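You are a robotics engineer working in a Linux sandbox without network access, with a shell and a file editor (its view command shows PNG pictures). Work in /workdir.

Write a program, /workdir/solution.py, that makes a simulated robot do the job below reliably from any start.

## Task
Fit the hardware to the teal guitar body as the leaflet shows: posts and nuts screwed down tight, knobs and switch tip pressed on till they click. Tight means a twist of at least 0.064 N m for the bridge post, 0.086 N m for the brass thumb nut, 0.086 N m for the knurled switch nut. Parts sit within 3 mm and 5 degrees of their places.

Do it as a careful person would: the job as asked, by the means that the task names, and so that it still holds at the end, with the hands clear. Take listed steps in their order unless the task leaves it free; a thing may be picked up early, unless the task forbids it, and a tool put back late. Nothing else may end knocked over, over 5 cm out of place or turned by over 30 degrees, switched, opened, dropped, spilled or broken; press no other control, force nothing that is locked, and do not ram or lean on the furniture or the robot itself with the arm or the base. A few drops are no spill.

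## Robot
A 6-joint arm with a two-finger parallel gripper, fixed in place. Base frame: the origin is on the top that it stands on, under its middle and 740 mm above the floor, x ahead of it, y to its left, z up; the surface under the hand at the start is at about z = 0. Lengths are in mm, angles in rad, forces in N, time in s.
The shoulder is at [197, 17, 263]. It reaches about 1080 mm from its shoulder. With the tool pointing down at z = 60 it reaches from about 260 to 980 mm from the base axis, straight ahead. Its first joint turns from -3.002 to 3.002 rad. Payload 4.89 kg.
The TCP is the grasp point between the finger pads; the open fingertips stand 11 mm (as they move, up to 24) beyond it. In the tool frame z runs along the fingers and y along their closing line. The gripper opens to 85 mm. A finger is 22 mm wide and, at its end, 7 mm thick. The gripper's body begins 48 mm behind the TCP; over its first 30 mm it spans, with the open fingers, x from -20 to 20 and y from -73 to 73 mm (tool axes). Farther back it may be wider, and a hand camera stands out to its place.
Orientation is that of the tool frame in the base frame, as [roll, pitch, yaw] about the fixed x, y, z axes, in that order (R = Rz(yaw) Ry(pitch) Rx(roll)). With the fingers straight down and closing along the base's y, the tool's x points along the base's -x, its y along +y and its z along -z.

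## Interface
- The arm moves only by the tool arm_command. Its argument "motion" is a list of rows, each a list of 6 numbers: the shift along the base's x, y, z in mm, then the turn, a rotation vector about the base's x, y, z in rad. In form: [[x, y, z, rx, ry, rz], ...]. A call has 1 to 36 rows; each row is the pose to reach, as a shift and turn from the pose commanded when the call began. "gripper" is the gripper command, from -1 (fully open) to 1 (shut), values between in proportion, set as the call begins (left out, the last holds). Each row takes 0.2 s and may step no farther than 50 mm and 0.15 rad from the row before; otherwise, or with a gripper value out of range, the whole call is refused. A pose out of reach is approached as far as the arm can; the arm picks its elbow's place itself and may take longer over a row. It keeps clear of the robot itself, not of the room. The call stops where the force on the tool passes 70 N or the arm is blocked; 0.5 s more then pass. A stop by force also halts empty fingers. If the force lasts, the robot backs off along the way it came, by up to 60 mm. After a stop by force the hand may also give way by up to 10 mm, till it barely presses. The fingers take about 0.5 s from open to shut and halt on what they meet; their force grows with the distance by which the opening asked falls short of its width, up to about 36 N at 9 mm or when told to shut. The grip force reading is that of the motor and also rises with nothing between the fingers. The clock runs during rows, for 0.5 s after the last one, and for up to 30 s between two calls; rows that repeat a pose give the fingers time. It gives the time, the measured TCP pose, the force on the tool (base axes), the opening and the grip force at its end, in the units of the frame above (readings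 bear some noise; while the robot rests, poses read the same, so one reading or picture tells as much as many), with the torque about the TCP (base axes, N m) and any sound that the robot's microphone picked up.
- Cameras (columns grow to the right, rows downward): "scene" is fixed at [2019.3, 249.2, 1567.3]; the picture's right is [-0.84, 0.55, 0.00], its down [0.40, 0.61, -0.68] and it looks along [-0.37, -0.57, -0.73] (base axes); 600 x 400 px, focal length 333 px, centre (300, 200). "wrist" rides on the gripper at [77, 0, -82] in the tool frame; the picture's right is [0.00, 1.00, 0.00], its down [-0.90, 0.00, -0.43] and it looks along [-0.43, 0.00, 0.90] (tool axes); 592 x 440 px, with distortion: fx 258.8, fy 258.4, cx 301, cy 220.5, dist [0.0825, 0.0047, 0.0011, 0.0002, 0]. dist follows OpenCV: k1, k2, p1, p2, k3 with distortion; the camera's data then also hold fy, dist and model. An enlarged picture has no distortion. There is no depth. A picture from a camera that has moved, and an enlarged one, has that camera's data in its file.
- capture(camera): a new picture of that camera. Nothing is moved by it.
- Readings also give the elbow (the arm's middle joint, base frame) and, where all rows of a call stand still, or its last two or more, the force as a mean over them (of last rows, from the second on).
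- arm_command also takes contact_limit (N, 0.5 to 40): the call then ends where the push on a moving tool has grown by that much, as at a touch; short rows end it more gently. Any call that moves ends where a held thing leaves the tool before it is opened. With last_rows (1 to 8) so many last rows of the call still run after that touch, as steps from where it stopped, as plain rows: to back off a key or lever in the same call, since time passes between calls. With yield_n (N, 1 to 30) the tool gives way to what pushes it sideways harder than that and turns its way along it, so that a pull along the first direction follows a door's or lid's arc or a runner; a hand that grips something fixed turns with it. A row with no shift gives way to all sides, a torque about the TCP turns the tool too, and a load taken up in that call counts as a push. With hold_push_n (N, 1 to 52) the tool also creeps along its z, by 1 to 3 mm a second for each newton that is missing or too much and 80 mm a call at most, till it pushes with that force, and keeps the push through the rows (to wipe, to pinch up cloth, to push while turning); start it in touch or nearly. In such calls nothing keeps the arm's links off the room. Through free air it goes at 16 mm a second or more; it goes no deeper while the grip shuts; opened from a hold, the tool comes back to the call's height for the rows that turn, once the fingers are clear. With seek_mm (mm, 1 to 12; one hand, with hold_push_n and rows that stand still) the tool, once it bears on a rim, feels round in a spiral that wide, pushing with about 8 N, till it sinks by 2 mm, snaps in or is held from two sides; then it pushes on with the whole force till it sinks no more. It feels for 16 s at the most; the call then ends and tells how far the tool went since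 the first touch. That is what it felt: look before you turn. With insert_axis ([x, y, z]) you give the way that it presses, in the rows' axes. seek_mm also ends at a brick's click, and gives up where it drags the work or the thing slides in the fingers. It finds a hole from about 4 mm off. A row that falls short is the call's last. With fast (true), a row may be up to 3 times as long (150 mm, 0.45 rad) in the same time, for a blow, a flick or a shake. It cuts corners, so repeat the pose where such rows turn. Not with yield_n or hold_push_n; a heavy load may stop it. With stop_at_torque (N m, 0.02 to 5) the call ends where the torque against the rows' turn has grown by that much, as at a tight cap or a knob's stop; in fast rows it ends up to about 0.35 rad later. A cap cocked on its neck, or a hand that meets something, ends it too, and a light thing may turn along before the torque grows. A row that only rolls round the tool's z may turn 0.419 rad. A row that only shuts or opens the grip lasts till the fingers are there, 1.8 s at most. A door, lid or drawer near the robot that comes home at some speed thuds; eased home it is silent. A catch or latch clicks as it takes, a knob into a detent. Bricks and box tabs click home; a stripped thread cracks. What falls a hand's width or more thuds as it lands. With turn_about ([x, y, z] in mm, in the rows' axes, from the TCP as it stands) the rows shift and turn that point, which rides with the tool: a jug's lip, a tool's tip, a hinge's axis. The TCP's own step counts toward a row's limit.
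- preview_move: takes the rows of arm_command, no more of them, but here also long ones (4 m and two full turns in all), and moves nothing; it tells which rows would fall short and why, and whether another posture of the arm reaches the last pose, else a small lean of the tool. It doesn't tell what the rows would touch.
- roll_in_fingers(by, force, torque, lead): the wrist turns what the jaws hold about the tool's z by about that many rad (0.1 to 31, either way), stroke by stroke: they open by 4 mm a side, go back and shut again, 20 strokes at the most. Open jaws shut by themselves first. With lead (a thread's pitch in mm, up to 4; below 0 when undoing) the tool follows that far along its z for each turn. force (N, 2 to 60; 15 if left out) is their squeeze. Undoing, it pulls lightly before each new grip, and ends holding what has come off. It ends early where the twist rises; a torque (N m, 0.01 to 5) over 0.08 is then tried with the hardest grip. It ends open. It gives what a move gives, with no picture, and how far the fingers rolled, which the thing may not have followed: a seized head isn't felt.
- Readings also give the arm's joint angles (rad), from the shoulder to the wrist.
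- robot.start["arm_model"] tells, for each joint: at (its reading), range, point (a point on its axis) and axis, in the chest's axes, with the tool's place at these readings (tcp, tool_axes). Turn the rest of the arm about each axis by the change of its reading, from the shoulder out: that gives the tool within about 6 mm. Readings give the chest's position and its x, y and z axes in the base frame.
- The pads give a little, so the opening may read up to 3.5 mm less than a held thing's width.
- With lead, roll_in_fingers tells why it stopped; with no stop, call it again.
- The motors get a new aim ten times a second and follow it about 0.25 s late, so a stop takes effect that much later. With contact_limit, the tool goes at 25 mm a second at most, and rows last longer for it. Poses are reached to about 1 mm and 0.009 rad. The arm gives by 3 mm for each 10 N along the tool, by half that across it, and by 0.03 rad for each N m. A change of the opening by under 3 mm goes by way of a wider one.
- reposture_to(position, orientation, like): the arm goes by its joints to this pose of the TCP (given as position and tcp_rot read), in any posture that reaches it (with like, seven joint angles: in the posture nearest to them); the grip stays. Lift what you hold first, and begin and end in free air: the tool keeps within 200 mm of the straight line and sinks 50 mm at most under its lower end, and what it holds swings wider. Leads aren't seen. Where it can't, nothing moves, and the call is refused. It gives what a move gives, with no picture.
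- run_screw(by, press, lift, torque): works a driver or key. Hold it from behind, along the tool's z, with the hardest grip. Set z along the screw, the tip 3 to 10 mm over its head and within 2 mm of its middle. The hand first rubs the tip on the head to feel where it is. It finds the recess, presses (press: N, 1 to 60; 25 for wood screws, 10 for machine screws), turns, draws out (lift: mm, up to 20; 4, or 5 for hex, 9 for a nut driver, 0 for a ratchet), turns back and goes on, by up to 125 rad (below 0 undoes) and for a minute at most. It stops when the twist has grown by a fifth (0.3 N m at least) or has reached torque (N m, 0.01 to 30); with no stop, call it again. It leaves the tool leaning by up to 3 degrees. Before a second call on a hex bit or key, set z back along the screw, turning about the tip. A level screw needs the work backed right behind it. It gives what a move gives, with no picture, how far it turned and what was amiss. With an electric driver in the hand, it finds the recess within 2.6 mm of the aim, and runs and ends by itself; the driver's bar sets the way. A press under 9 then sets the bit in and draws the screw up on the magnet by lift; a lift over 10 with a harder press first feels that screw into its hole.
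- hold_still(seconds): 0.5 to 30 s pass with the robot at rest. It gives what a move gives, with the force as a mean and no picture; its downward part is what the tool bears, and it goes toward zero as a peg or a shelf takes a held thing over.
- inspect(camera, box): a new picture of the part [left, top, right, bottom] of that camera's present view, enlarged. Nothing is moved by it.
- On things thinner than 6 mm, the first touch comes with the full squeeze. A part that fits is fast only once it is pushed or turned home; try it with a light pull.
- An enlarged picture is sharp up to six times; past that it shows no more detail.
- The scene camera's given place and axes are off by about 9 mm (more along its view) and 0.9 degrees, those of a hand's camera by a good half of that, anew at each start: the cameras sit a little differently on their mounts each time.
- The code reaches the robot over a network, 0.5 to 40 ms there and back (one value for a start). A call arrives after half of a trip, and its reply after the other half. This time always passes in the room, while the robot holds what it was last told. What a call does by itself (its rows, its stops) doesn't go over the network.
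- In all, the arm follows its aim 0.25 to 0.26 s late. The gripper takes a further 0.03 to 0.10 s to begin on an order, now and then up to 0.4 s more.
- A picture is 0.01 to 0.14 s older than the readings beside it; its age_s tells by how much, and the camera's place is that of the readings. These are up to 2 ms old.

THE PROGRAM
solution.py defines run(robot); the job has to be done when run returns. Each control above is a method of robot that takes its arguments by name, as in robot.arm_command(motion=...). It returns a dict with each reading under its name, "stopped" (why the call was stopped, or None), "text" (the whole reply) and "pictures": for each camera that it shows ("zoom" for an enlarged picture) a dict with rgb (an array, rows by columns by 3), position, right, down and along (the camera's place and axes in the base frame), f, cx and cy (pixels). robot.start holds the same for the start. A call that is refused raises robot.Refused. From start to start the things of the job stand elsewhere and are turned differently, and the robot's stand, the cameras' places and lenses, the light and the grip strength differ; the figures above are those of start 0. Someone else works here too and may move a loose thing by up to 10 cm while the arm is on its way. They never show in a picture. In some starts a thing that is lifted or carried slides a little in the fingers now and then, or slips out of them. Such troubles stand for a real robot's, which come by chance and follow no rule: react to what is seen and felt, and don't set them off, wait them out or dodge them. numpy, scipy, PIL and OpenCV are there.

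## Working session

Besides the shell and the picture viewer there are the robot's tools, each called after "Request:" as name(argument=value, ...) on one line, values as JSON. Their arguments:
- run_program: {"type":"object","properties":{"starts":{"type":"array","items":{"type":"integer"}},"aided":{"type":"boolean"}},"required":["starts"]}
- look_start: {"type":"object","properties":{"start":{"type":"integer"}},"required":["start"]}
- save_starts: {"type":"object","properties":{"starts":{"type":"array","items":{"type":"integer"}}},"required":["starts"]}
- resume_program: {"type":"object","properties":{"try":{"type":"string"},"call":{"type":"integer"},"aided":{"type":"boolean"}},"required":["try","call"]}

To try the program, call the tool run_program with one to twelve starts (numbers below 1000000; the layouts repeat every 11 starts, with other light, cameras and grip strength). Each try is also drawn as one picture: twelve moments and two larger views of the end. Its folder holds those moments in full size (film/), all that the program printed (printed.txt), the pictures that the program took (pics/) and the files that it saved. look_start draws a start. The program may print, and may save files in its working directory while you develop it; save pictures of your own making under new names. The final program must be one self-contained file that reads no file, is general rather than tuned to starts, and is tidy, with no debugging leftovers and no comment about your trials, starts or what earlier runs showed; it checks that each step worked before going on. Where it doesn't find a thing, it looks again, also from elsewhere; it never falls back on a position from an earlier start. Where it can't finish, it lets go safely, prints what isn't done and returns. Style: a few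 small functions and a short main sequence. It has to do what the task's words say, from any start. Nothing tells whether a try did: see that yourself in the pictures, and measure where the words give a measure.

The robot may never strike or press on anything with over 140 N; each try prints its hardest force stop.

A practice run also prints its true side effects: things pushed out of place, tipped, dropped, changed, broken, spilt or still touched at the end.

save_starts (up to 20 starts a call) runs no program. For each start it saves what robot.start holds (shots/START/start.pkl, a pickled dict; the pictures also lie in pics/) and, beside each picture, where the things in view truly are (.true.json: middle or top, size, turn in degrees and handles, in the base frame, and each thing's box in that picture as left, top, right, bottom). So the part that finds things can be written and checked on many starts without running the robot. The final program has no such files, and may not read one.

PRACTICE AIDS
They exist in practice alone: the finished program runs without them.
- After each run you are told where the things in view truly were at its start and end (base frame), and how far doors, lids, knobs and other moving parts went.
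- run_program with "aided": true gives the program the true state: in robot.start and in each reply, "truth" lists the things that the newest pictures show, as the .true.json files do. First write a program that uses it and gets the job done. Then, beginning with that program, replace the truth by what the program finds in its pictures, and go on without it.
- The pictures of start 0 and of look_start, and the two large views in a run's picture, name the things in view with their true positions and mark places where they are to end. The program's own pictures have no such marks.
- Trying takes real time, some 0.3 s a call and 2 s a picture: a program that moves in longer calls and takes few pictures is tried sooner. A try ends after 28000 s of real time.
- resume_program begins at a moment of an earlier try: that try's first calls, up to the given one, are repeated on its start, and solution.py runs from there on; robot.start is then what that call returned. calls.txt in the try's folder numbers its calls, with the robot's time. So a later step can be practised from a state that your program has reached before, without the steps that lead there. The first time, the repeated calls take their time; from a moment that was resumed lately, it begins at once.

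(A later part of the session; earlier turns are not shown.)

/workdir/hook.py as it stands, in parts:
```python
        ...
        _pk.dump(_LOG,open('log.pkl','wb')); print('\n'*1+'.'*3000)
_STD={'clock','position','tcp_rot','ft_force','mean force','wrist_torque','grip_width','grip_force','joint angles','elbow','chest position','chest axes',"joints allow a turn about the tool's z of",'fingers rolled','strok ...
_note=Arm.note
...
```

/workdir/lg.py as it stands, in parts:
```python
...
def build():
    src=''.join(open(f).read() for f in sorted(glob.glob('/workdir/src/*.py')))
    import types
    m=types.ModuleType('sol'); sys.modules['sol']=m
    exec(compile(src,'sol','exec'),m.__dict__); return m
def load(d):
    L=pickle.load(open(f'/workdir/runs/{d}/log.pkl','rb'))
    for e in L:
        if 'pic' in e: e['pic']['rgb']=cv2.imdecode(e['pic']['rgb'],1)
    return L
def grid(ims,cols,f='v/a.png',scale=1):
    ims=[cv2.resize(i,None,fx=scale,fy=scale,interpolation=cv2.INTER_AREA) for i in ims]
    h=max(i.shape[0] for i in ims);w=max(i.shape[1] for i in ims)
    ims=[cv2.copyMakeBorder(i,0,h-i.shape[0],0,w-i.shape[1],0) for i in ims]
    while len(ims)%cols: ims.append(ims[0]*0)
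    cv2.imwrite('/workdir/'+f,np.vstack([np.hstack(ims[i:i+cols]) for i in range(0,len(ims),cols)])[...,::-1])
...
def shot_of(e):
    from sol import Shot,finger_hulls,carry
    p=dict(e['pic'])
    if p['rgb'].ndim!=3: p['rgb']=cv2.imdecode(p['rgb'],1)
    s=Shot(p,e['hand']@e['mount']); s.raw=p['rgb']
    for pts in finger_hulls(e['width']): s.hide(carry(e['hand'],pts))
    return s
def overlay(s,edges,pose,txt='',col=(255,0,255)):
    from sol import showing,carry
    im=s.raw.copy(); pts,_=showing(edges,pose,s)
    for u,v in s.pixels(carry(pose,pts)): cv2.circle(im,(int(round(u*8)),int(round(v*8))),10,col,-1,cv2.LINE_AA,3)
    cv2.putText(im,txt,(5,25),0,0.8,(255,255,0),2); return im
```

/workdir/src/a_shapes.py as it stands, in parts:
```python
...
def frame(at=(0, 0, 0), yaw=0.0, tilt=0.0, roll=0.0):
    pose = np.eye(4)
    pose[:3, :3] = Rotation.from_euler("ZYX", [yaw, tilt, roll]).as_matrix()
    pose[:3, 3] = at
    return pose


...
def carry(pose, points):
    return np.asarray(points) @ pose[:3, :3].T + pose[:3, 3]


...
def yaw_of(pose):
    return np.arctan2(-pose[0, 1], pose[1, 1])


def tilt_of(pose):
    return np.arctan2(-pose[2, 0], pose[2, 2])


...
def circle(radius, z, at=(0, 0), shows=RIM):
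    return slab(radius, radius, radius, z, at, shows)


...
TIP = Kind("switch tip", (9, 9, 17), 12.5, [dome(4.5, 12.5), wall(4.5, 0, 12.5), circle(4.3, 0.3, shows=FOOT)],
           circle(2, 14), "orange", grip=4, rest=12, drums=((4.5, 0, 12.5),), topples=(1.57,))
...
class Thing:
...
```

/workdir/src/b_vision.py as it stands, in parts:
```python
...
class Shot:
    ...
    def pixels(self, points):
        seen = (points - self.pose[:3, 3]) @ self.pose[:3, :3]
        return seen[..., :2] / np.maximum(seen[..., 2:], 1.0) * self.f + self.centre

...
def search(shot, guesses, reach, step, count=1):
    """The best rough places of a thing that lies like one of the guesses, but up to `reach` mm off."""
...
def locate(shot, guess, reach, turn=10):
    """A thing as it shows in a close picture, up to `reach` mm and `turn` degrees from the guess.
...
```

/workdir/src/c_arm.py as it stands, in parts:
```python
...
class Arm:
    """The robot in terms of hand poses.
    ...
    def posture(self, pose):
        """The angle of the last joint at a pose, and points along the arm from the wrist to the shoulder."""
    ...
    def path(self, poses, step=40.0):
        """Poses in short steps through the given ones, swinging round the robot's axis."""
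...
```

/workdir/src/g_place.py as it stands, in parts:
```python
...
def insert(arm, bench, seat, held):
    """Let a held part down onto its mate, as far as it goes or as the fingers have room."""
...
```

```bash
cd /workdir && sed -i "s/'stopped','stops so far'}/'stopped','stops so far','hardest press of base, trunk or arm so far'}/" hook.py && cat > pr.sh <<'F'
# pr.sh RUN [extra filter]
grep -v '^\.\.\.\|^survey\|hardest press\|^$' runs/$1/printed.txt | grep -v "${2:-zzzz}" | cut -c1-${3:-150}
F
for s in 123 125 128 130; do echo "#### $s"; bash pr.sh 025_start$s "lead\|both\|measure\|hunt took\|width\|File\|~~\|^    " | awk '/hunt at/{n++; if(n>3) next} /=====/{n=0} {print}' | uniq | head -60; done
```

```text
#### 123
leaflet [ 40. 225.] -12 0.40813318
body [ 310.26 -479.9     0.01] 90.1297437224473
===== jack cup (-114, -52) 77.7
  missing []
  grip 3.2 of 3.2 yaw 45 tilt 0.2 [-0.76 -0.76 40.88] clear 133
  DROP toppled at [ 429.31 -848.46   34.6 ]
jack cup: dropped on purpose, trying again
  TROUBLE at 161.9 [ 428.3 -849.6   75.7] [ 429.31 -848.46   47.2 ]
  hunt at [ 429.31 -848.46   47.2 ] 166.4
  TRUTH {'name': 'jack cup', 'centre': [416.0, -862.0, 13.0], 'size': [29.0, 29.0, 25.0], 'yaw': 110.0, 'tilt': 79, 'foot_top_z': [-8.0, 34.0]}
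  missing ['jack cup']
  hunt at [ 421.15 -869.65    0.01] 284.3
  TRUTH {'name': 'jack cup', 'centre': [416.0, -862.0, 13.0], 'size': [29.0, 29.0, 25.0], 'yaw': 110.0, 'tilt': 79, 'foot_top_z': [-8.0, 34.0]}
  hunt at [ 420.74 -689.65    0.01] 322.8
   >> 800.3 the forearm leant on something, up to 98 N
===== switch tip (186, 80) 800.3
  grip 7.5 of 4.8 yaw -15 tilt 0.6 [ 6.6  -1.77 30.25] clear 112
  DROP toppled at [396.16 120.24  43.35]
switch tip: dropped on purpose, trying again
  TROUBLE at 823.8 [373.5 133.6  59. ] [389.33 124.49  45.59]
   >> 827.2 out of reach, approached as far as the arm can: row 7 (row 7: the arm would meet the robot's body; short by 3.0 mm and 0.0 rad)
  hunt at [389.33 124.49  45.59] 827.2
  missing ['bridge post', 'tailpiece', 'brass thumb nut', 'jack cup', 'saddle bridge', 'switch disc', 'switch nut', 'silver pickup', 'slim white picku
  hunt at [419.11  30.35   0.01] 827.2
  hunt at [219.11  29.9    0.01] 827.2
FAILED it was not found
===== control knob (-86, -104) 827.2
  missing ['bridge post', 'tailpiece', 'brass thumb nut', 'jack cup', 'saddle bridge', 'switch disc', 'switch nut', 'silver pickup', 'slim white picku
  hunt at [ 420.33 -509.65    0.01] 827.2
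  hunt at [ 220.33 -510.1     0.01] 827.2
  hunt at [ 419.92 -329.65    0.01] 827.2
  TRUTH {'name': 'control knob', 'centre': [300.0, -675.0, 8.0], 'size': [24.0, 24.0, 16.0], 'yaw': 62.0, 'tilt': 0, 'foot_top_z': [0.0, 16.0]}
  TRUTH {'name': 'control knob', 'centre': [295.0, -732.0, 8.0], 'size': [24.0, 24.0, 16.0], 'yaw': 55.0, 'tilt': 0, 'foot_top_z': [0.0, 16.0]}
  TRUTH {'name': 'control knob', 'centre': [246.0, -690.0, 8.0], 'size': [24.0, 24.0, 16.0], 'yaw': 103.0, 'tilt': 0, 'foot_top_z': [0.0, 16.0]}
  TRUTH {'name': 'control knob', 'centre': [300.0, -675.0, 8.0], 'size': [24.0, 24.0, 16.0], 'yaw': 62.0, 'tilt': 0, 'foot_top_z': [0.0, 16.0]}
  TRUTH {'name': 'control knob', 'centre': [295.0, -732.0, 8.0], 'size': [24.0, 24.0, 16.0], 'yaw': 55.0, 'tilt': 0, 'foot_top_z': [0.0, 16.0]}
FAILED it was not found
   >> 849.1 out of reach, approached as far as the arm can: row 1 (row 1: the arm would meet the robot's body; short by 20.0 mm and 0.0 rad)
#### 125
leaflet [136. 185.] -2 0.3068939
body [530.13 259.92  -0.31] -179.80859231222846
===== jack cup (-114, -52) 77.0
  missing []
  grip 0.0 of 0.0 yaw -90 tilt -0.0 [ 0.    0.   39.16] clear 129
  DROP toppled at [905.8  346.66  36.6 ]
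jack cup: dropped on purpose, trying again
  TROUBLE at 192.9 [905.5 346.5  74.9] [905.8  346.66  49.3 ]
  hunt at [905.8  346.66  49.3 ] 197.1
  TRUTH {'name': 'jack cup', 'centre': [905.0, 346.0, 13.0], 'size': [29.0, 29.0, 25.0], 'yaw': -165.0, 'tilt': 0, 'foot_top_z': [0.0, 25.0]}
  grip 0.5 of 0.5 yaw -60 tilt -0.0 [ 0.    0.   39.16] clear 128
  body 35 [ 0.43 -0.27] -0.37 0.51 [529.69 260.2 ] 179.82
  in hand 36 [  0.02   0.4  -39.29] [-0.03 -0.01 -0.    0.    0.   -0.  ] 0.92 28.6
   above [ 0.45  0.02 44.21] 0.19 -0.1 28.6  enough 31.5
   sunk [-0.45  0.02 28.61] 0.19 -0.3 28.6  enough 31.5
===== switch tip (186, 80) 272.2
  grip 7.2 of 4.8 yaw 90 tilt 0.6 [ 0.    6.83 30.25] clear 112
  DROP toppled at [-55.3  329.27  44.88]
switch tip: dropped on purpose, trying again
  TROUBLE at 304.9 [-29.9 321.1  61.2] [-47.66 326.73  47.6 ]
  hunt at [-47.66 326.73  47.6 ] 309.4
switch tip: there is no way to grip it, trying again
  TROUBLE at 348.9 [-124.2  366.6   58. ] [-30.14 354.53   4.99]
  hunt at [-30.14 354.53   4.99] 353.2
switch tip: there is no way to grip it, trying again
  TROUBLE at 384.1 [-124.2  366.1   56.2] [-30.64 354.51   5.31]
  hunt at [-30.64 354.51   5.31] 388.4
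switch tip: there is no way to grip it, trying again
  TROUBLE at 418.7 [-123.6  366.1   60.2] [-30.37 354.55   5.04]
  missing ['switch tip']
FAILED it was not found
===== control knob (-86, -104) 805.3
  grip 0.0 of 0.0 yaw -90 tilt -0.0 [ 0.    0.   27.98] clear 95
  DROP toppled at [870.26 208.82  35.7 ]
control knob: dropped on purpose, trying again
  TROUBLE at 838.8 [869.9 208.7  63.6] [870.26 208.82  43.7 ]
  hunt at [870.26 208.82  43.7 ] 843.0
  TRUTH {'name': 'control knob', 'centre': [749.0, 157.0, 8.0], 'size': [24.0, 24.0, 16.0], 'yaw': -153.0, 'tilt': 0, 'foot_top_z': [0.0, 16.0]}
  TRUTH {'name': 'control knob', 'centre': [808.0, 197.0, 8.0], 'size': [24.0, 24.0, 16.0], 'yaw': 163.0, 'tilt': 0, 'foot_top_z': [0.0, 16.0]}
  grip 0.5 of 0.5 yaw -120 tilt -0.0 [ 0.    0.   27.98] clear 95
  body 262 [-1.32  0.06] 0.49 0.74 [531.01 260.13] -179.69
  in hand 263 [  0.33   0.37 -28.22] [ 0.    0.01  0.    0.   -0.    0.  ] 0.88 23.5
   above [-0.03 -0.77 58.39] -0.12 -0.1 23.5  enough 51.3
   sunk [ 0.58  0.32 47.29] -0.12 0.2 23.5  enough 51.3
   >> 914.7 heard: snap
#### 128
leaflet [-38. 220.] -14 0.431532
body [ 310.13 -479.91   -0.28] 89.9965303005309
===== jack cup (-114, -52) 77.3
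  missing []
jack cup: there is no way to grip it, trying again
  TROUBLE at 175.8 [ 344.1 -865.1  250.6] [ 443.43 -855.01   12.7 ]
   >> 182.8 out of reach, approached as far as the arm can: row 8 (row 8: joint 3 at its end (1 is at the shoulder); short by 9.0 mm and 0.0 rad)
  hunt at [ 443.43 -855.01   12.7 ] 182.8
  TRUTH {'name': 'jack cup', 'centre': [443.0, -855.0, 13.0], 'size': [29.0, 29.0, 25.0], 'yaw': 120.0, 'tilt': 0, 'foot_top_z': [0.0, 25.0]}
FAILED Traceback (most recent call last):
TypeError: can't multiply sequence by non-int of type 'numpy.bool'
===== switch tip (186, 80) 250.6
FAILED Traceback (most recent call last):
TypeError: can't multiply sequence by non-int of type 'numpy.bool'
===== control knob (-86, -104) 271.3
  grip 0.0 of 0.0 yaw 180 tilt -0.0 [ 0.    0.   27.98] clear 123
control knob: it is not where it was expected, trying again
  TROUBLE at 284.9 [ 342.9 -852.2   27.6] [ 342.69 -852.36    8.  ]
  hunt at [ 342.69 -852.36    8.  ] 289.3
  TRUTH {'name': 'control knob', 'centre': [395.0, -774.0, 8.0], 'size': [24.0, 24.0, 16.0], 'yaw': 91.0, 'tilt': 0, 'foot_top_z': [0.0, 16.0]}
  grip 0.0 of 0.0 yaw 180 tilt -0.0 [ 0.    0.   27.98] clear 133
  DROP toppled at [ 393.82 -774.37   35.62]
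control knob: dropped on purpose, trying again
  TROUBLE at 347.8 [ 393.5 -774.2   63.1] [ 393.82 -774.37   43.62]
  hunt at [ 393.82 -774.37   43.62] 352.2
  TRUTH {'name': 'control knob', 'centre': [340.0, -667.0, 8.0], 'size': [24.0, 24.0, 16.0], 'yaw': 106.0, 'tilt': 0, 'foot_top_z': [0.0, 16.0]}
  TRUTH {'name': 'control knob', 'centre': [394.0, -774.0, 8.0], 'size': [24.0, 24.0, 16.0], 'yaw': 93.0, 'tilt': 0, 'foot_top_z': [0.0, 16.0]}
  grip 0.5 of 0.5 yaw 150 tilt -0.0 [ 0.    0.   27.98] clear 133
  body 65 [-0.05 -0.17] 0.08 0.74 [ 310.31 -479.96] 90.08
  in hand 66 [  0.17   0.04 -27.97] [-0.02  0.    0.    0.    0.    0.  ] 0.89 24.1
   above [ 0.18  0.63 57.81] 0.03 -0.1 24.1  enough 51.3
   sunk [-0.12  0.34 47.21] 0.03 1.2 24.1  enough 51.3
   >> 422.8 heard: snap
#### 130
leaflet [-32. 200.] -4 0.43596584
body [ 310.3  -479.98   -0.02] 90.23087775492827
===== jack cup (-114, -52) 78.7
  missing []
  grip 0.0 of 0.0 yaw 180 tilt -0.0 [ 0.    0.   39.16] clear 133
  DROP toppled at [ 401.1  -798.58   34.2 ]
jack cup: dropped on purpose, trying again
  TROUBLE at 162.6 [ 402.1 -798.3   73.6] [ 401.1  -798.58   46.8 ]
  hunt at [ 401.1  -798.58   46.8 ] 167.5
  TRUTH {'name': 'jack cup', 'centre': [401.0, -798.0, 13.0], 'size': [29.0, 29.0, 25.0], 'yaw': 102.0, 'tilt': 0, 'foot_top_z': [0.0, 25.0]}
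  grip 0.5 of 0.5 yaw -150 tilt -0.0 [ 0.    0.   39.16] clear 133
  body 32 [-0.35  0.41] -0.04 0.61 [ 309.89 -480.33] 90.19
  in hand 33 [  0.01   0.33 -38.75] [-0.02 -0.01 -0.    0.    0.    0.  ] 0.95 28.9
   above [ 0.37 -0.39 43.77] -0.19 -0.5 28.9  enough 32.0
   sunk [-0.32 -0.51 29.26] -0.19 -0.2 28.9  enough 32.0
===== switch tip (186, 80) 242.5
  grip 7.5 of 4.8 yaw -15 tilt 0.6 [ 6.6  -1.77 30.25] clear 112
switch tip: it is not where it was expected, trying again
  TROUBLE at 265.4 [192.8 -22.6  43. ] [186.42 -20.47  20.5 ]
  hunt at [186.42 -20.47  20.5 ] 270.1
  TRUTH {'name': 'switch tip', 'centre': [186.0, -21.0, 21.0], 'size': [9.0, 9.0, 17.0], 'yaw': 108.0, 'tilt': 0, 'foot_top_z': [12.0, 29.0]}
  grip 47.8 of 45.4 yaw 0 tilt 0.65 [ 6.83  0.   30.25] clear 99
  DROP toppled at [198.93 -18.46  37.35]
switch tip: dropped on purpose, trying again
  TROUBLE at 315.0 [207. -19.  69.] [199.35 -18.22  45.74]
  hunt at [199.35 -18.22  45.74] 319.5
  TRUTH {'name': 'switch tip', 'centre': [199.0, -20.0, 21.0], 'size': [9.0, 9.0, 17.0], 'yaw': 101.0, 'tilt': 0, 'foot_top_z': [12.0, 29.0]}
  grip 7.2 of 4.8 yaw 0 tilt 0.6 [ 6.83  0.   30.25] clear 113
switch tip: it is not where it was expected, trying again
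  TROUBLE at 361.4 [205.8 -19.2  43.5] [199.37 -19.36  21.4 ]
  hunt at [199.37 -19.36  21.4 ] 366.0
  TRUTH {'name': 'switch tip', 'centre': [199.0, -19.0, 21.0], 'size': [9.0, 9.0, 17.0], 'yaw': 101.0, 'tilt': 0, 'foot_top_z': [12.0, 29.0]}
  grip 7.7 of 5.1 yaw -30 tilt 0.6 [ 5.92 -3.42 30.25] clear 113
  body 83 [0.9  0.38] -0.03 0.08 [ 309.5  -479.43] 90.16
  relocate [ 310.43 -479.95   -0.02] 90.20945550021047 0.8980923694779117
  in hand 86 [ 11.61   0.54 -28.41] [-0.05 -0.03 -0.   -0.   -0.   -0.  ] 0.48 9.3
  SLID [ -1.59  -0.   -13.59  -0.    -0.    -0.  ] 0.58
   above [ 0.77  0.17 70.34] 0.11 0.2 9.3  enough 64.7
   sunk [ 0.37 -0.03 60.14] 0.11 -0.3 9.3  enough 64.7
  PRESS on top
   >> 472.1 heard: snap
  pressed -1.3 21.05
===== control knob (-86, -104) 477.9
  grip 0.0 of 0.0 yaw 180 tilt -0.0 [ 0.    0.   27.98] clear 133
  DROP toppled at [ 342.76 -803.27   36.1 ]
control knob: dropped on purpose, trying again
  TROUBLE at 499.7 [ 342.2 -802.9   63.4] [ 342.66 -803.27   44.  ]
  hunt at [ 342.66 -803.27   44.  ] 504.2
  TRUTH {'name': 'control knob', 'centre': [323.0, -689.0, 8.0], 'size': [24.0, 24.0, 16.0], 'yaw': 66.0, 'tilt': 0, 'foot_top_z': [0.0, 16.0]}
  TRUTH {'name': 'control knob', 'centre': [297.0, -736.0, 8.0], 'size': [24.0, 24.0, 16.0], 'yaw': 99.0, 'tilt': 0, 'foot_top_z': [0.0, 16.0]}
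  TRUTH {'name': 'control knob', 'centre': [343.0, -803.0, 8.0], 'size': [24.0, 24.0, 16.0], 'yaw': 117.0, 'tilt': 0, 'foot_top_z': [0.0, 16.0]}
  TRUTH {'name': 'control knob', 'centre': [292.0, -812.0, 8.0], 'size': [24.0, 24.0, 16.0], 'yaw': 85.0, 'tilt': 0, 'foot_top_z': [0.0, 16.0]}
  grip 0.5 of 0.5 yaw -150 tilt -0.0 [ 0.    0.   27.98] clear 133
  body 105 [-0.32 -0.03] -0.26 0.63 [ 310.46 -480.27] 89.94
  in hand 106 [  0.55   0.46 -27.73] [ 0.01  0.   -0.    0.    0.   -0.  ] 0.97 24.3
   above [ 1.05 -0.41 58.09] -0.12 0.1 24.3  enough 51.3
   sunk [ 0.45  0.19 46.19] -0.12 0.1 24.3  enough 51.3
   >> 575.4 heard: snap
```

```bash
cd /workdir && cat vt.py | head -30; bash pr.sh 025_start130 | grep -A22 "== switch tip" | grep "measure\|both" ; bash pr.sh 025_start130 | grep "measure 6[0-9]\|measure 8[0-9]"; python - <<'F'
import pickle,numpy as np
np.set_printoptions(precision=2,suppress=True,linewidth=200)
from lg import *
S=build(); from sol import *
for s in (121,122,123):
    C=pickle.load(open(f'/workdir/runs/025_start{s}/cmd.pkl','rb'))
    for i,c in enumerate(C):
        if c['stopped'] and 'blocked' in c['stopped']:
            for d in C[i-1:i+1]:
                print(s,'aim',d['aim'][:3,3],'goal',d['goal'][:3,3],round(np.degrees(yaw_of(d['goal']))),round(tilt_of(d['goal']),2),'pose',d['pose'][:3,3],round(np.degrees(yaw_of(d['pose']))),round(tilt_of(d['pose']),2),'elbow',d['elbow'],d['joints'])
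F
```

```text
from lg import *
# vt.py cols scale run:i,j,k run:i-j ...
ims=[]
for a in sys.argv[3:]:
    r,ix=a.split(':'); L=load(r); idx=[]
    for p in ix.split(','):
        idx+=list(range(int(p.split('-')[0]),int(p.split('-')[-1])+1))
    for i in idx:
        e=L[i]; im=e['pic']['rgb'].copy(); cv2.putText(im,f"{r[-3:]} {i} {e['tag'][:18]} {e['clock']:.0f}",(5,25),0,0.8,(255,255,0),2); ims.append(im)
grid(ims,int(sys.argv[1]),scale=float(sys.argv[2]))
  measure 35 [0.49 0.66 0.  ] 0.0 1.72
  measure 36 [ 0.07 -0.32  0.  ] 0.0 1.67
  measure 37 [0.01 0.07 0.  ] 0.0 0.91
    both 48 [185.99 -20.99  15.44] 0.05 -0.03 0 0.55 bottom 6.7
  measure 50 [0.17 0.69 0.  ] 0.0 1.32
  measure 51 [0.03 0.05 0.  ] 0.0 1.26
  measure 52 [0.2  2.09 0.  ] 0.0 1.05
  measure 65 [0.11 0.15 0.  ] 0.0 1.72
  measure 66 [-0.16 -0.15  0.  ] 0.0 1.75
  measure 67 [-0.33  0.75  0.  ] 0.0 0.95
  measure 80 [ 0.3  -0.46  0.  ] 0.0 1.75
  measure 81 [-0.14  0.12  0.  ] 0.0 1.76
  measure 82 [ 0.05  0.5  -0.  ] -0.0 1.0
  measure 87 [-0.1  -0.58  0.  ] 0.0 1.84
  measure 88 [0.12 0.26 0.  ] 0.0 1.78
  measure 89 [ 0.08 -0.22  0.  ] 0.0 1.78
121 aim [ 482.64 -712.63   92.27] goal [475.04 -89.7  185.95] 8 0.37 pose [475.8 -89.9 185.7] 8 0.37 elbow [136.3, -27.5, 678.9] [-0.422, 0.195, 0.0, 2.026, 1.908, 1.761, -0.531]
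121 aim [475.8 -89.9 185.7] goal [278.31  43.96 203.93] 11 0.2 pose [296.4  43.5 201.8] 10 0.2 elbow [-114.7, 61.2, 643.3] [-0.304, -0.454, 0.0, 2.525, 1.89, 1.662, -0.476]
122 aim [ 484.6 -710.1   96.3] goal [472.87 -88.51 182.33] 8 0.37 pose [470.3 -87.7 183.5] 9 0.37 elbow [134.3, -24.2, 680.4] [-0.419, 0.188, 0.0, 2.042, 1.915, 1.766, -0.539]
122 aim [470.3 -87.7 183.5] goal [275.35  43.38 198.5 ] 11 0.2 pose [293.4  40.4 194.4] 10 0.2 elbow [-116.8, 65.9, 646.7] [-0.312, -0.452, 0.0, 2.546, 1.918, 1.67, -0.485]
123 aim [501.2  88.   92.3] goal [503.24  92.12  81.42] 69 0.7 pose [503.7  96.   80.5] 69 0.71 elbow [273.8, 52.8, 626.2] [0.208, 0.546, 0.0, 1.976, 2.091, 2.147, -0.86]
123 aim [503.7  96.   80.5] goal [275.06  42.02 207.63] 11 0.2 pose [292.4  42.4 202.4] 12 0.23 elbow [-114.0, 60.7, 645.1] [-0.3, -0.45, 0.0, 2.52, 1.869, 1.674, -0.508]
```

```bash
cd /workdir && python - <<'F'
import pickle,numpy as np,glob
np.set_printoptions(precision=2,suppress=True,linewidth=200)
for d in sorted(glob.glob('/workdir/runs/02[15]_*')):
    C=pickle.load(open(d+'/cmd.pkl','rb'))
    E=np.array([c['elbow'] for c in C]); J=np.array([c['joints'] for c in C])
    print(d[-12:],'min x',E[E[:,0].argmin()],'min y',E[E[:,1].argmin()],'j2 min',J[:,1].min())
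F
python vt.py 4 0.6 025_start130:36,37,52,67,82,83,86 025_start121:343; cp v/a.png v/b.png; ls start0/pics shots | head -20
```

```text
021_start110 min x [-34.6 181.9 635. ] min y [ 180.2 -397.6  359.5] j2 min -0.506
021_start111 min x [-38.2 191.4 630.7] min y [ 163.4 -393.   395.5] j2 min -0.543
021_start112 min x [-46.6 194.4 623.9] min y [ 166.5 -390.5  393.6] j2 min -0.553
021_start113 min x [-39.7 190.6 631.2] min y [ 156.8 -398.3  382.4] j2 min -0.545
021_start114 min x [-13.8 -17.8 681.1] min y [ -7.5 -87.3 671.6] j2 min -0.262
021_start115 min x [-42.5  72.  673. ] min y [ 166.3 -399.3  362.7] j2 min -0.532
021_start116 min x [-39.1 194.9 627.4] min y [ 160.8 -397.2  371.6] j2 min -0.546
021_start117 min x [-37.1 192.4 629.1] min y [ 137.3 -404.   377.7] j2 min -0.534
021_start118 min x [-60.4 -19.3 670.4] min y [ 11.9 -59.3 681. ] j2 min -0.293
021_start119 min x [-39.8 201.4 624.8] min y [  73.6 -396.8  417.3] j2 min -0.553
021_start120 min x [-40.4 197.6 625.2] min y [ 126.9 -406.4  370.3] j2 min -0.555
025_start121 min x [-116.8  157.3  617.9] min y [ 189.9 -397.6  329.1] j2 min -0.586
025_start122 min x [-116.8   65.9  646.7] min y [ 127.8 -417.9  269.5] j2 min -0.649
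025_start123 min x [-114.    60.7  645.1] min y [ 134.8 -396.3  400.3] j2 min -0.557
025_start125 min x [-48.7 -49.4 668.9] min y [  13.8 -116.8  671. ] j2 min -0.302
025_start128 min x [-73.9  61.4 664.3] min y [ 136.1 -405.   379.2] j2 min -0.531
025_start130 min x [-137.4  190.5  586.2] min y [ 164.7 -382.5  421.9] j2 min -0.698
shots:
0
1
10
100
1000
1001
1002
1003
1004
11
12
15
19
2
22
26
3
30
33
```

View /workdir/start0/pics/000_scene.png

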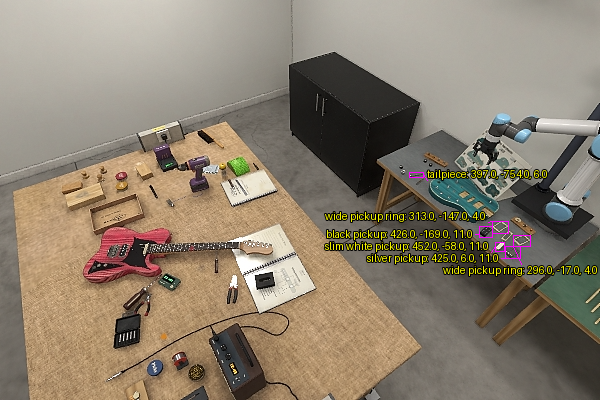

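View /workdir/v/b.png

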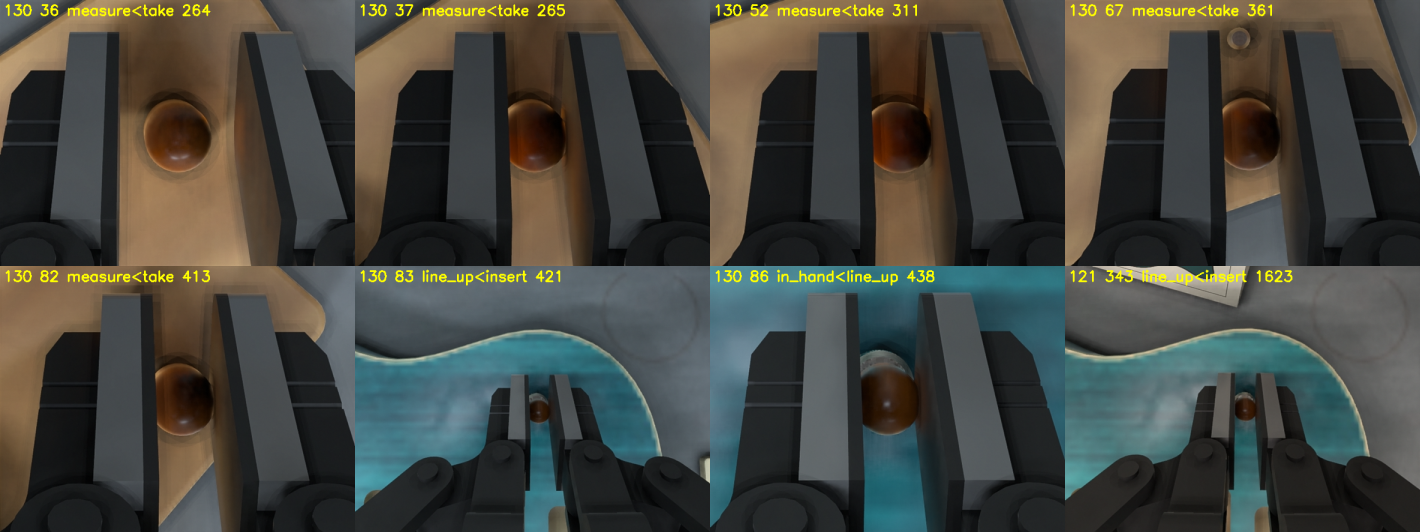

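```bash
cd /workdir && python - <<'F'
from lg import *
import pickle
ims=[]
for s in (0,1,2,4,8,3):
    st=pickle.load(open(f'shots/{s}/start.pkl','rb')); p=st['pictures']['scene']
    def px(P):
        d=np.array(P,float)-p['position']; z=d@p['along']; return np.array([d@p['right'],d@p['down']])/z*p['f']+(p['cx'],p['cy'])
    c=px((0,0,300)); x0=int(np.clip(c[0]-90,0,420)); y0=int(np.clip(c[1]-110,0,200))
    im=cv2.resize(p['rgb'][y0:y0+200,x0:x0+180],None,fx=2.5,fy=2.5,interpolation=cv2.INTER_CUBIC)
    im=(255*(im/255.)**0.7).astype(np.uint8)
    for x,col in ((-200,(255,0,0)),(-100,(0,255,0))):
        for z in range(0,900,100):
            u=(px((x,0,z))-(x0,y0)+0.5)*2.5; cv2.circle(im,(int(u[0]),int(u[1])),2,col,-1)
    ims.append(im); print(s,p['position'],st['chest position'])
grid(ims,3)
F
```

```text
0 [2019.3  249.2 1567.3] [0.2, -0.1, 263.0]
1 [1815.1  604.  1382.1] [-0.0, -0.1, 263.2]
2 [2886.9  417.2 1207.4] [-0.0, 0.0, 263.0]
4 [2476.8 1568.1 1379.6] [0.1, -0.1, 262.8]
8 [-404.5 2319.5 1147.5] [-0.0, 0.0, 263.0]
3 [ 1736.4 -2369.5  1444. ] [-0.3, -0.0, 263.0]
```

View /workdir/v/a.png

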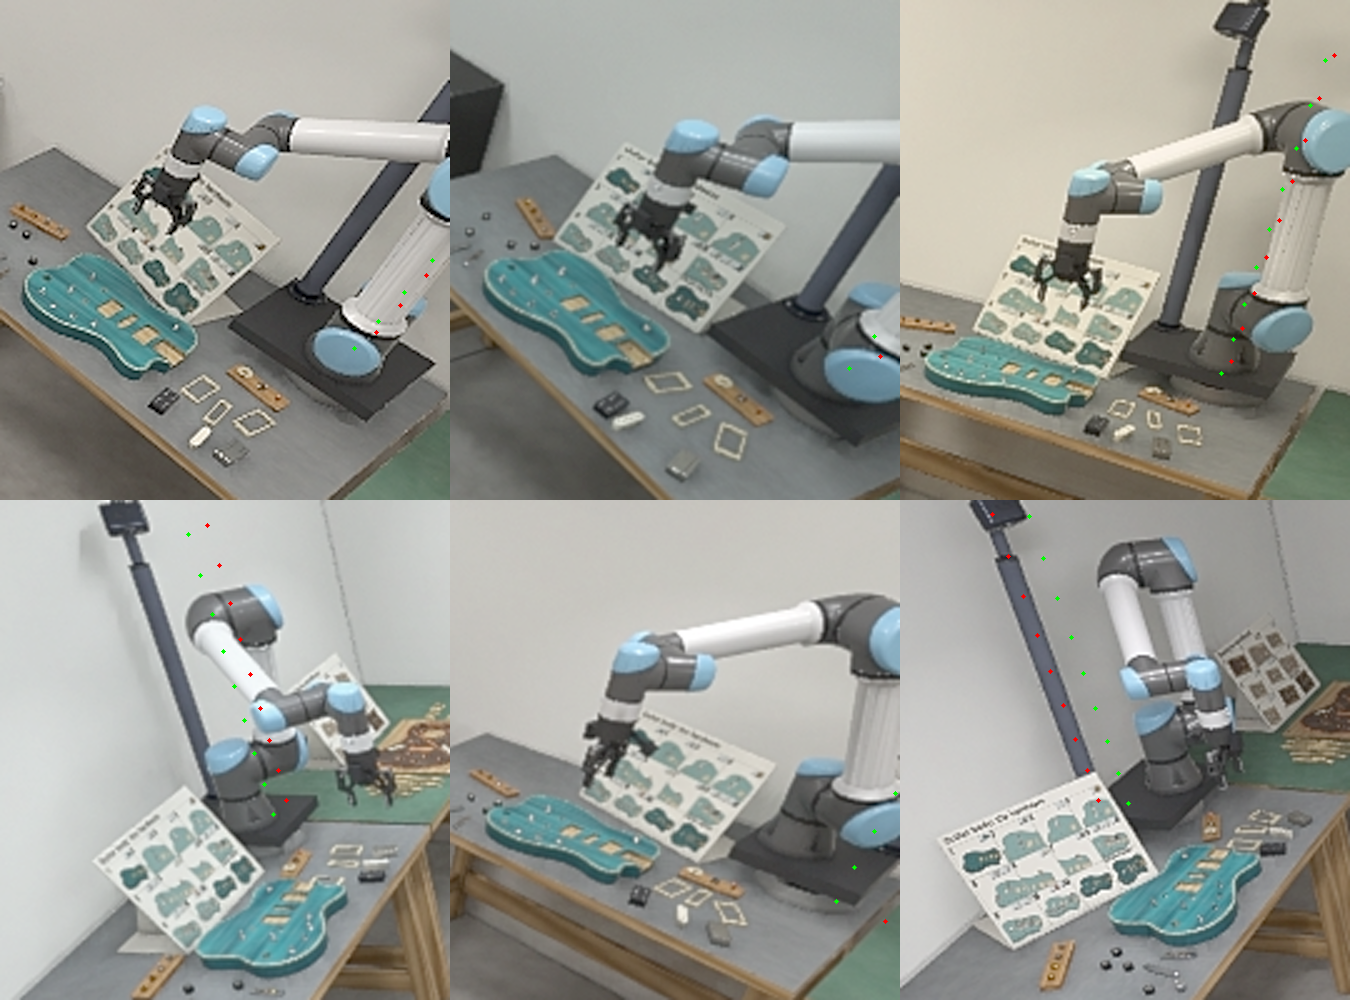

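```bash
cd /workdir && cat > t1.py <<'F'
from lg import *
S=build(); from sol import *
ims=[]
for r,ix in (('025_start130',(36,37,82,86)),('025_start121',(326,327,342,346))):
    L=load(r)
    for i in ix:
        e=L[i]; s=shot_of(e); z=TIP.face if 'in_hand' in e['tag'] else 8.5
        g=Thing(TIP,frame(e['point']-(0,0,z),yaw_of(e['hand'])))
        t=locate(s,g,2); ro=search(s,[g],2,0.3)[0]
        s.raw=(255*(s.raw/255.)**0.7).astype(np.uint8); s.raw[s.clear==0]//=2
        im=overlay(s,TIP.edges,t.pose,f'{i} {t.merit:.2f} {ro.merit:.2f}')
        c=s.pixels(t.middle).astype(int); print(i,e['width'],round(tilt_of(e['hand']),2),carry(inv(e['hand']),t.middle))
        ims.append(cv2.putText(cv2.resize(im[max(c[1]-100,0):c[1]+100,c[0]-100:c[0]+100],(350,350)),f'{i} {t.merit:.2f} {ro.merit:.2f}',(5,25),0,0.8,(255,255,0),2))
grid(ims,4)
F
python t1.py; python - <<'F'
import sys; sys.path.insert(0,'/workdir')
from lg import *
S=build(); from sol import *
a=Arm.__new__(Arm); a.axis=np.array([60.,0])
for d in sorted(glob.glob('/workdir/runs/02[15]_*')):
    C=pickle.load(open(d+'/cmd.pkl','rb')); lay=int(d.split('start')[1])%11
    back=np.array([0,-1,0]) if lay in (4,8) else np.array([-1,0,0])
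    v=np.array([(a.posture(c['pose'])[1]@back).max() for c in C]); k=np.argsort(-v)[:4]
    print(d[-12:],v[k].round(),[C[j]['pose'][:3,3].round().tolist() for j in k[:2]])
F
```

```text
36 16.3 0.6 [  7.12   0.31 -22.38]
37 9.4 0.6 [  7.14   0.57 -22.37]
82 9.3 0.6 [  6.78   0.5  -21.41]
86 9.3 0.61 [  6.74   0.45 -21.44]
326 16.4 0.6 [  6.19  -0.12 -22.18]
327 9.2 0.6 [  6.25   0.28 -22.14]
342 9.3 0.6 [  7.1    0.31 -21.79]
346 9.3 0.6 [  6.99   0.2  -21.86]
021_start110 [40. 39. 39. 38.] [[262.0, -132.0, 235.0], [262.0, -133.0, 233.0]]
021_start111 [123.  45.  40.  40.] [[-34.0, -560.0, 420.0], [260.0, -131.0, 249.0]]
021_start112 [50. 50. 49. 48.] [[260.0, -126.0, 253.0], [259.0, -126.0, 253.0]]
021_start113 [46. 45. 41. 40.] [[262.0, -129.0, 246.0], [262.0, -130.0, 246.0]]
021_start114 [91. 66. 56. 52.] [[94.0, 152.0, 150.0], [133.0, 159.0, 150.0]]
021_start115 [45. 39. 38. 38.] [[307.0, -25.0, 150.0], [255.0, -135.0, 238.0]]
021_start116 [46. 43. 42. 42.] [[257.0, -125.0, 235.0], [254.0, -128.0, 233.0]]
021_start117 [44. 43. 43. 42.] [[258.0, -129.0, 240.0], [257.0, -130.0, 237.0]]
021_start118 [63. 41. 40. 40.] [[104.0, 173.0, 150.0], [874.0, 95.0, 56.0]]
021_start119 [45. 45. 41. 13.] [[255.0, -128.0, 240.0], [254.0, -128.0, 241.0]]
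021_start120 [47. 46. 46. 45.] [[257.0, -128.0, 251.0], [258.0, -128.0, 248.0]]
025_start121 [119. 118. 117.  75.] [[268.0, -35.0, 204.0], [296.0, 44.0, 202.0]]
025_start122 [122. 117. 117.  77.] [[252.0, -40.0, 197.0], [293.0, 40.0, 194.0]]
025_start123 [117. 116.  78.  45.] [[292.0, 42.0, 202.0], [292.0, 42.0, 202.0]]
025_start125 [170. 120. 120. 118.] [[606.0, -78.0, 420.0], [36.0, 299.0, 236.0]]
025_start128 [77. 43. 27. 12.] [[347.0, 12.0, 243.0], [258.0, -130.0, 243.0]]
025_start130 [143. 137. 132. 102.] [[247.0, -24.0, 204.0], [260.0, -19.0, 203.0]]
```

View /workdir/v/a.png

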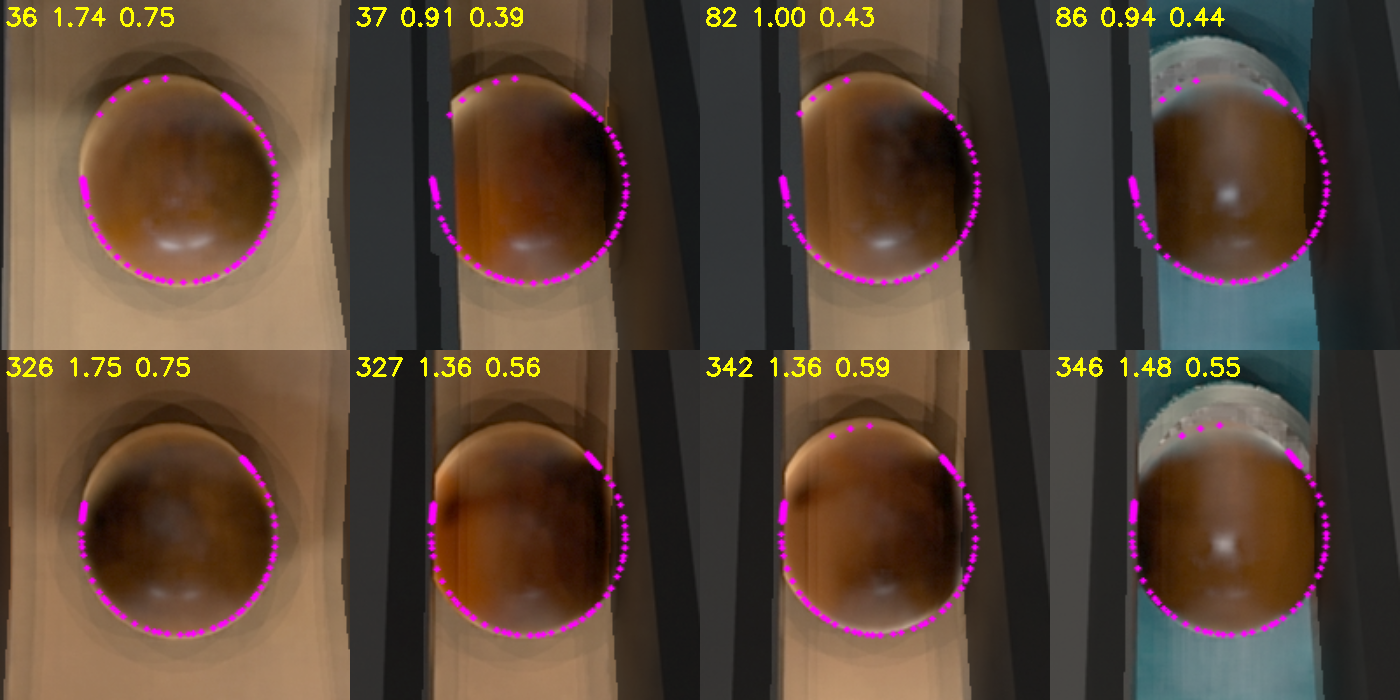

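```bash
cd /workdir && cat > t2.py <<'F'
from lg import *
S=build(); from sol import *
ims=[]
for r,ix,c,yaw in (('025_start121',(39,57),(375,-813,13),None),('025_start122',(22,41),(401,-857,13),None),('025_start123',(None,),(416,-862,13),None)):
    L=load(r)
    cand=[i for i,e in enumerate(L) if e['tag'].startswith('hunt') and norm(e['point'][:2]-c[:2])<45 and e['span']<400 and e['clock']>(250 if '121' in r else 165)][:3]
    for i in cand[:3]:
        e=L[i]; s=shot_of(e); u=s.pixels(np.array(c,float)).astype(int)
        im=(255*(s.raw/255.)**0.7).astype(np.uint8)
        im=cv2.getRectSubPix(im,(190,190),tuple(map(float,u)))
        ims.append(cv2.putText(cv2.resize(im,(350,350),interpolation=cv2.INTER_CUBIC),f'{r[-3:]} {i}',(5,25),0,0.8,(255,255,0),2))
grid(ims,4)
F
python t2.py
```

```text
(no output)
```

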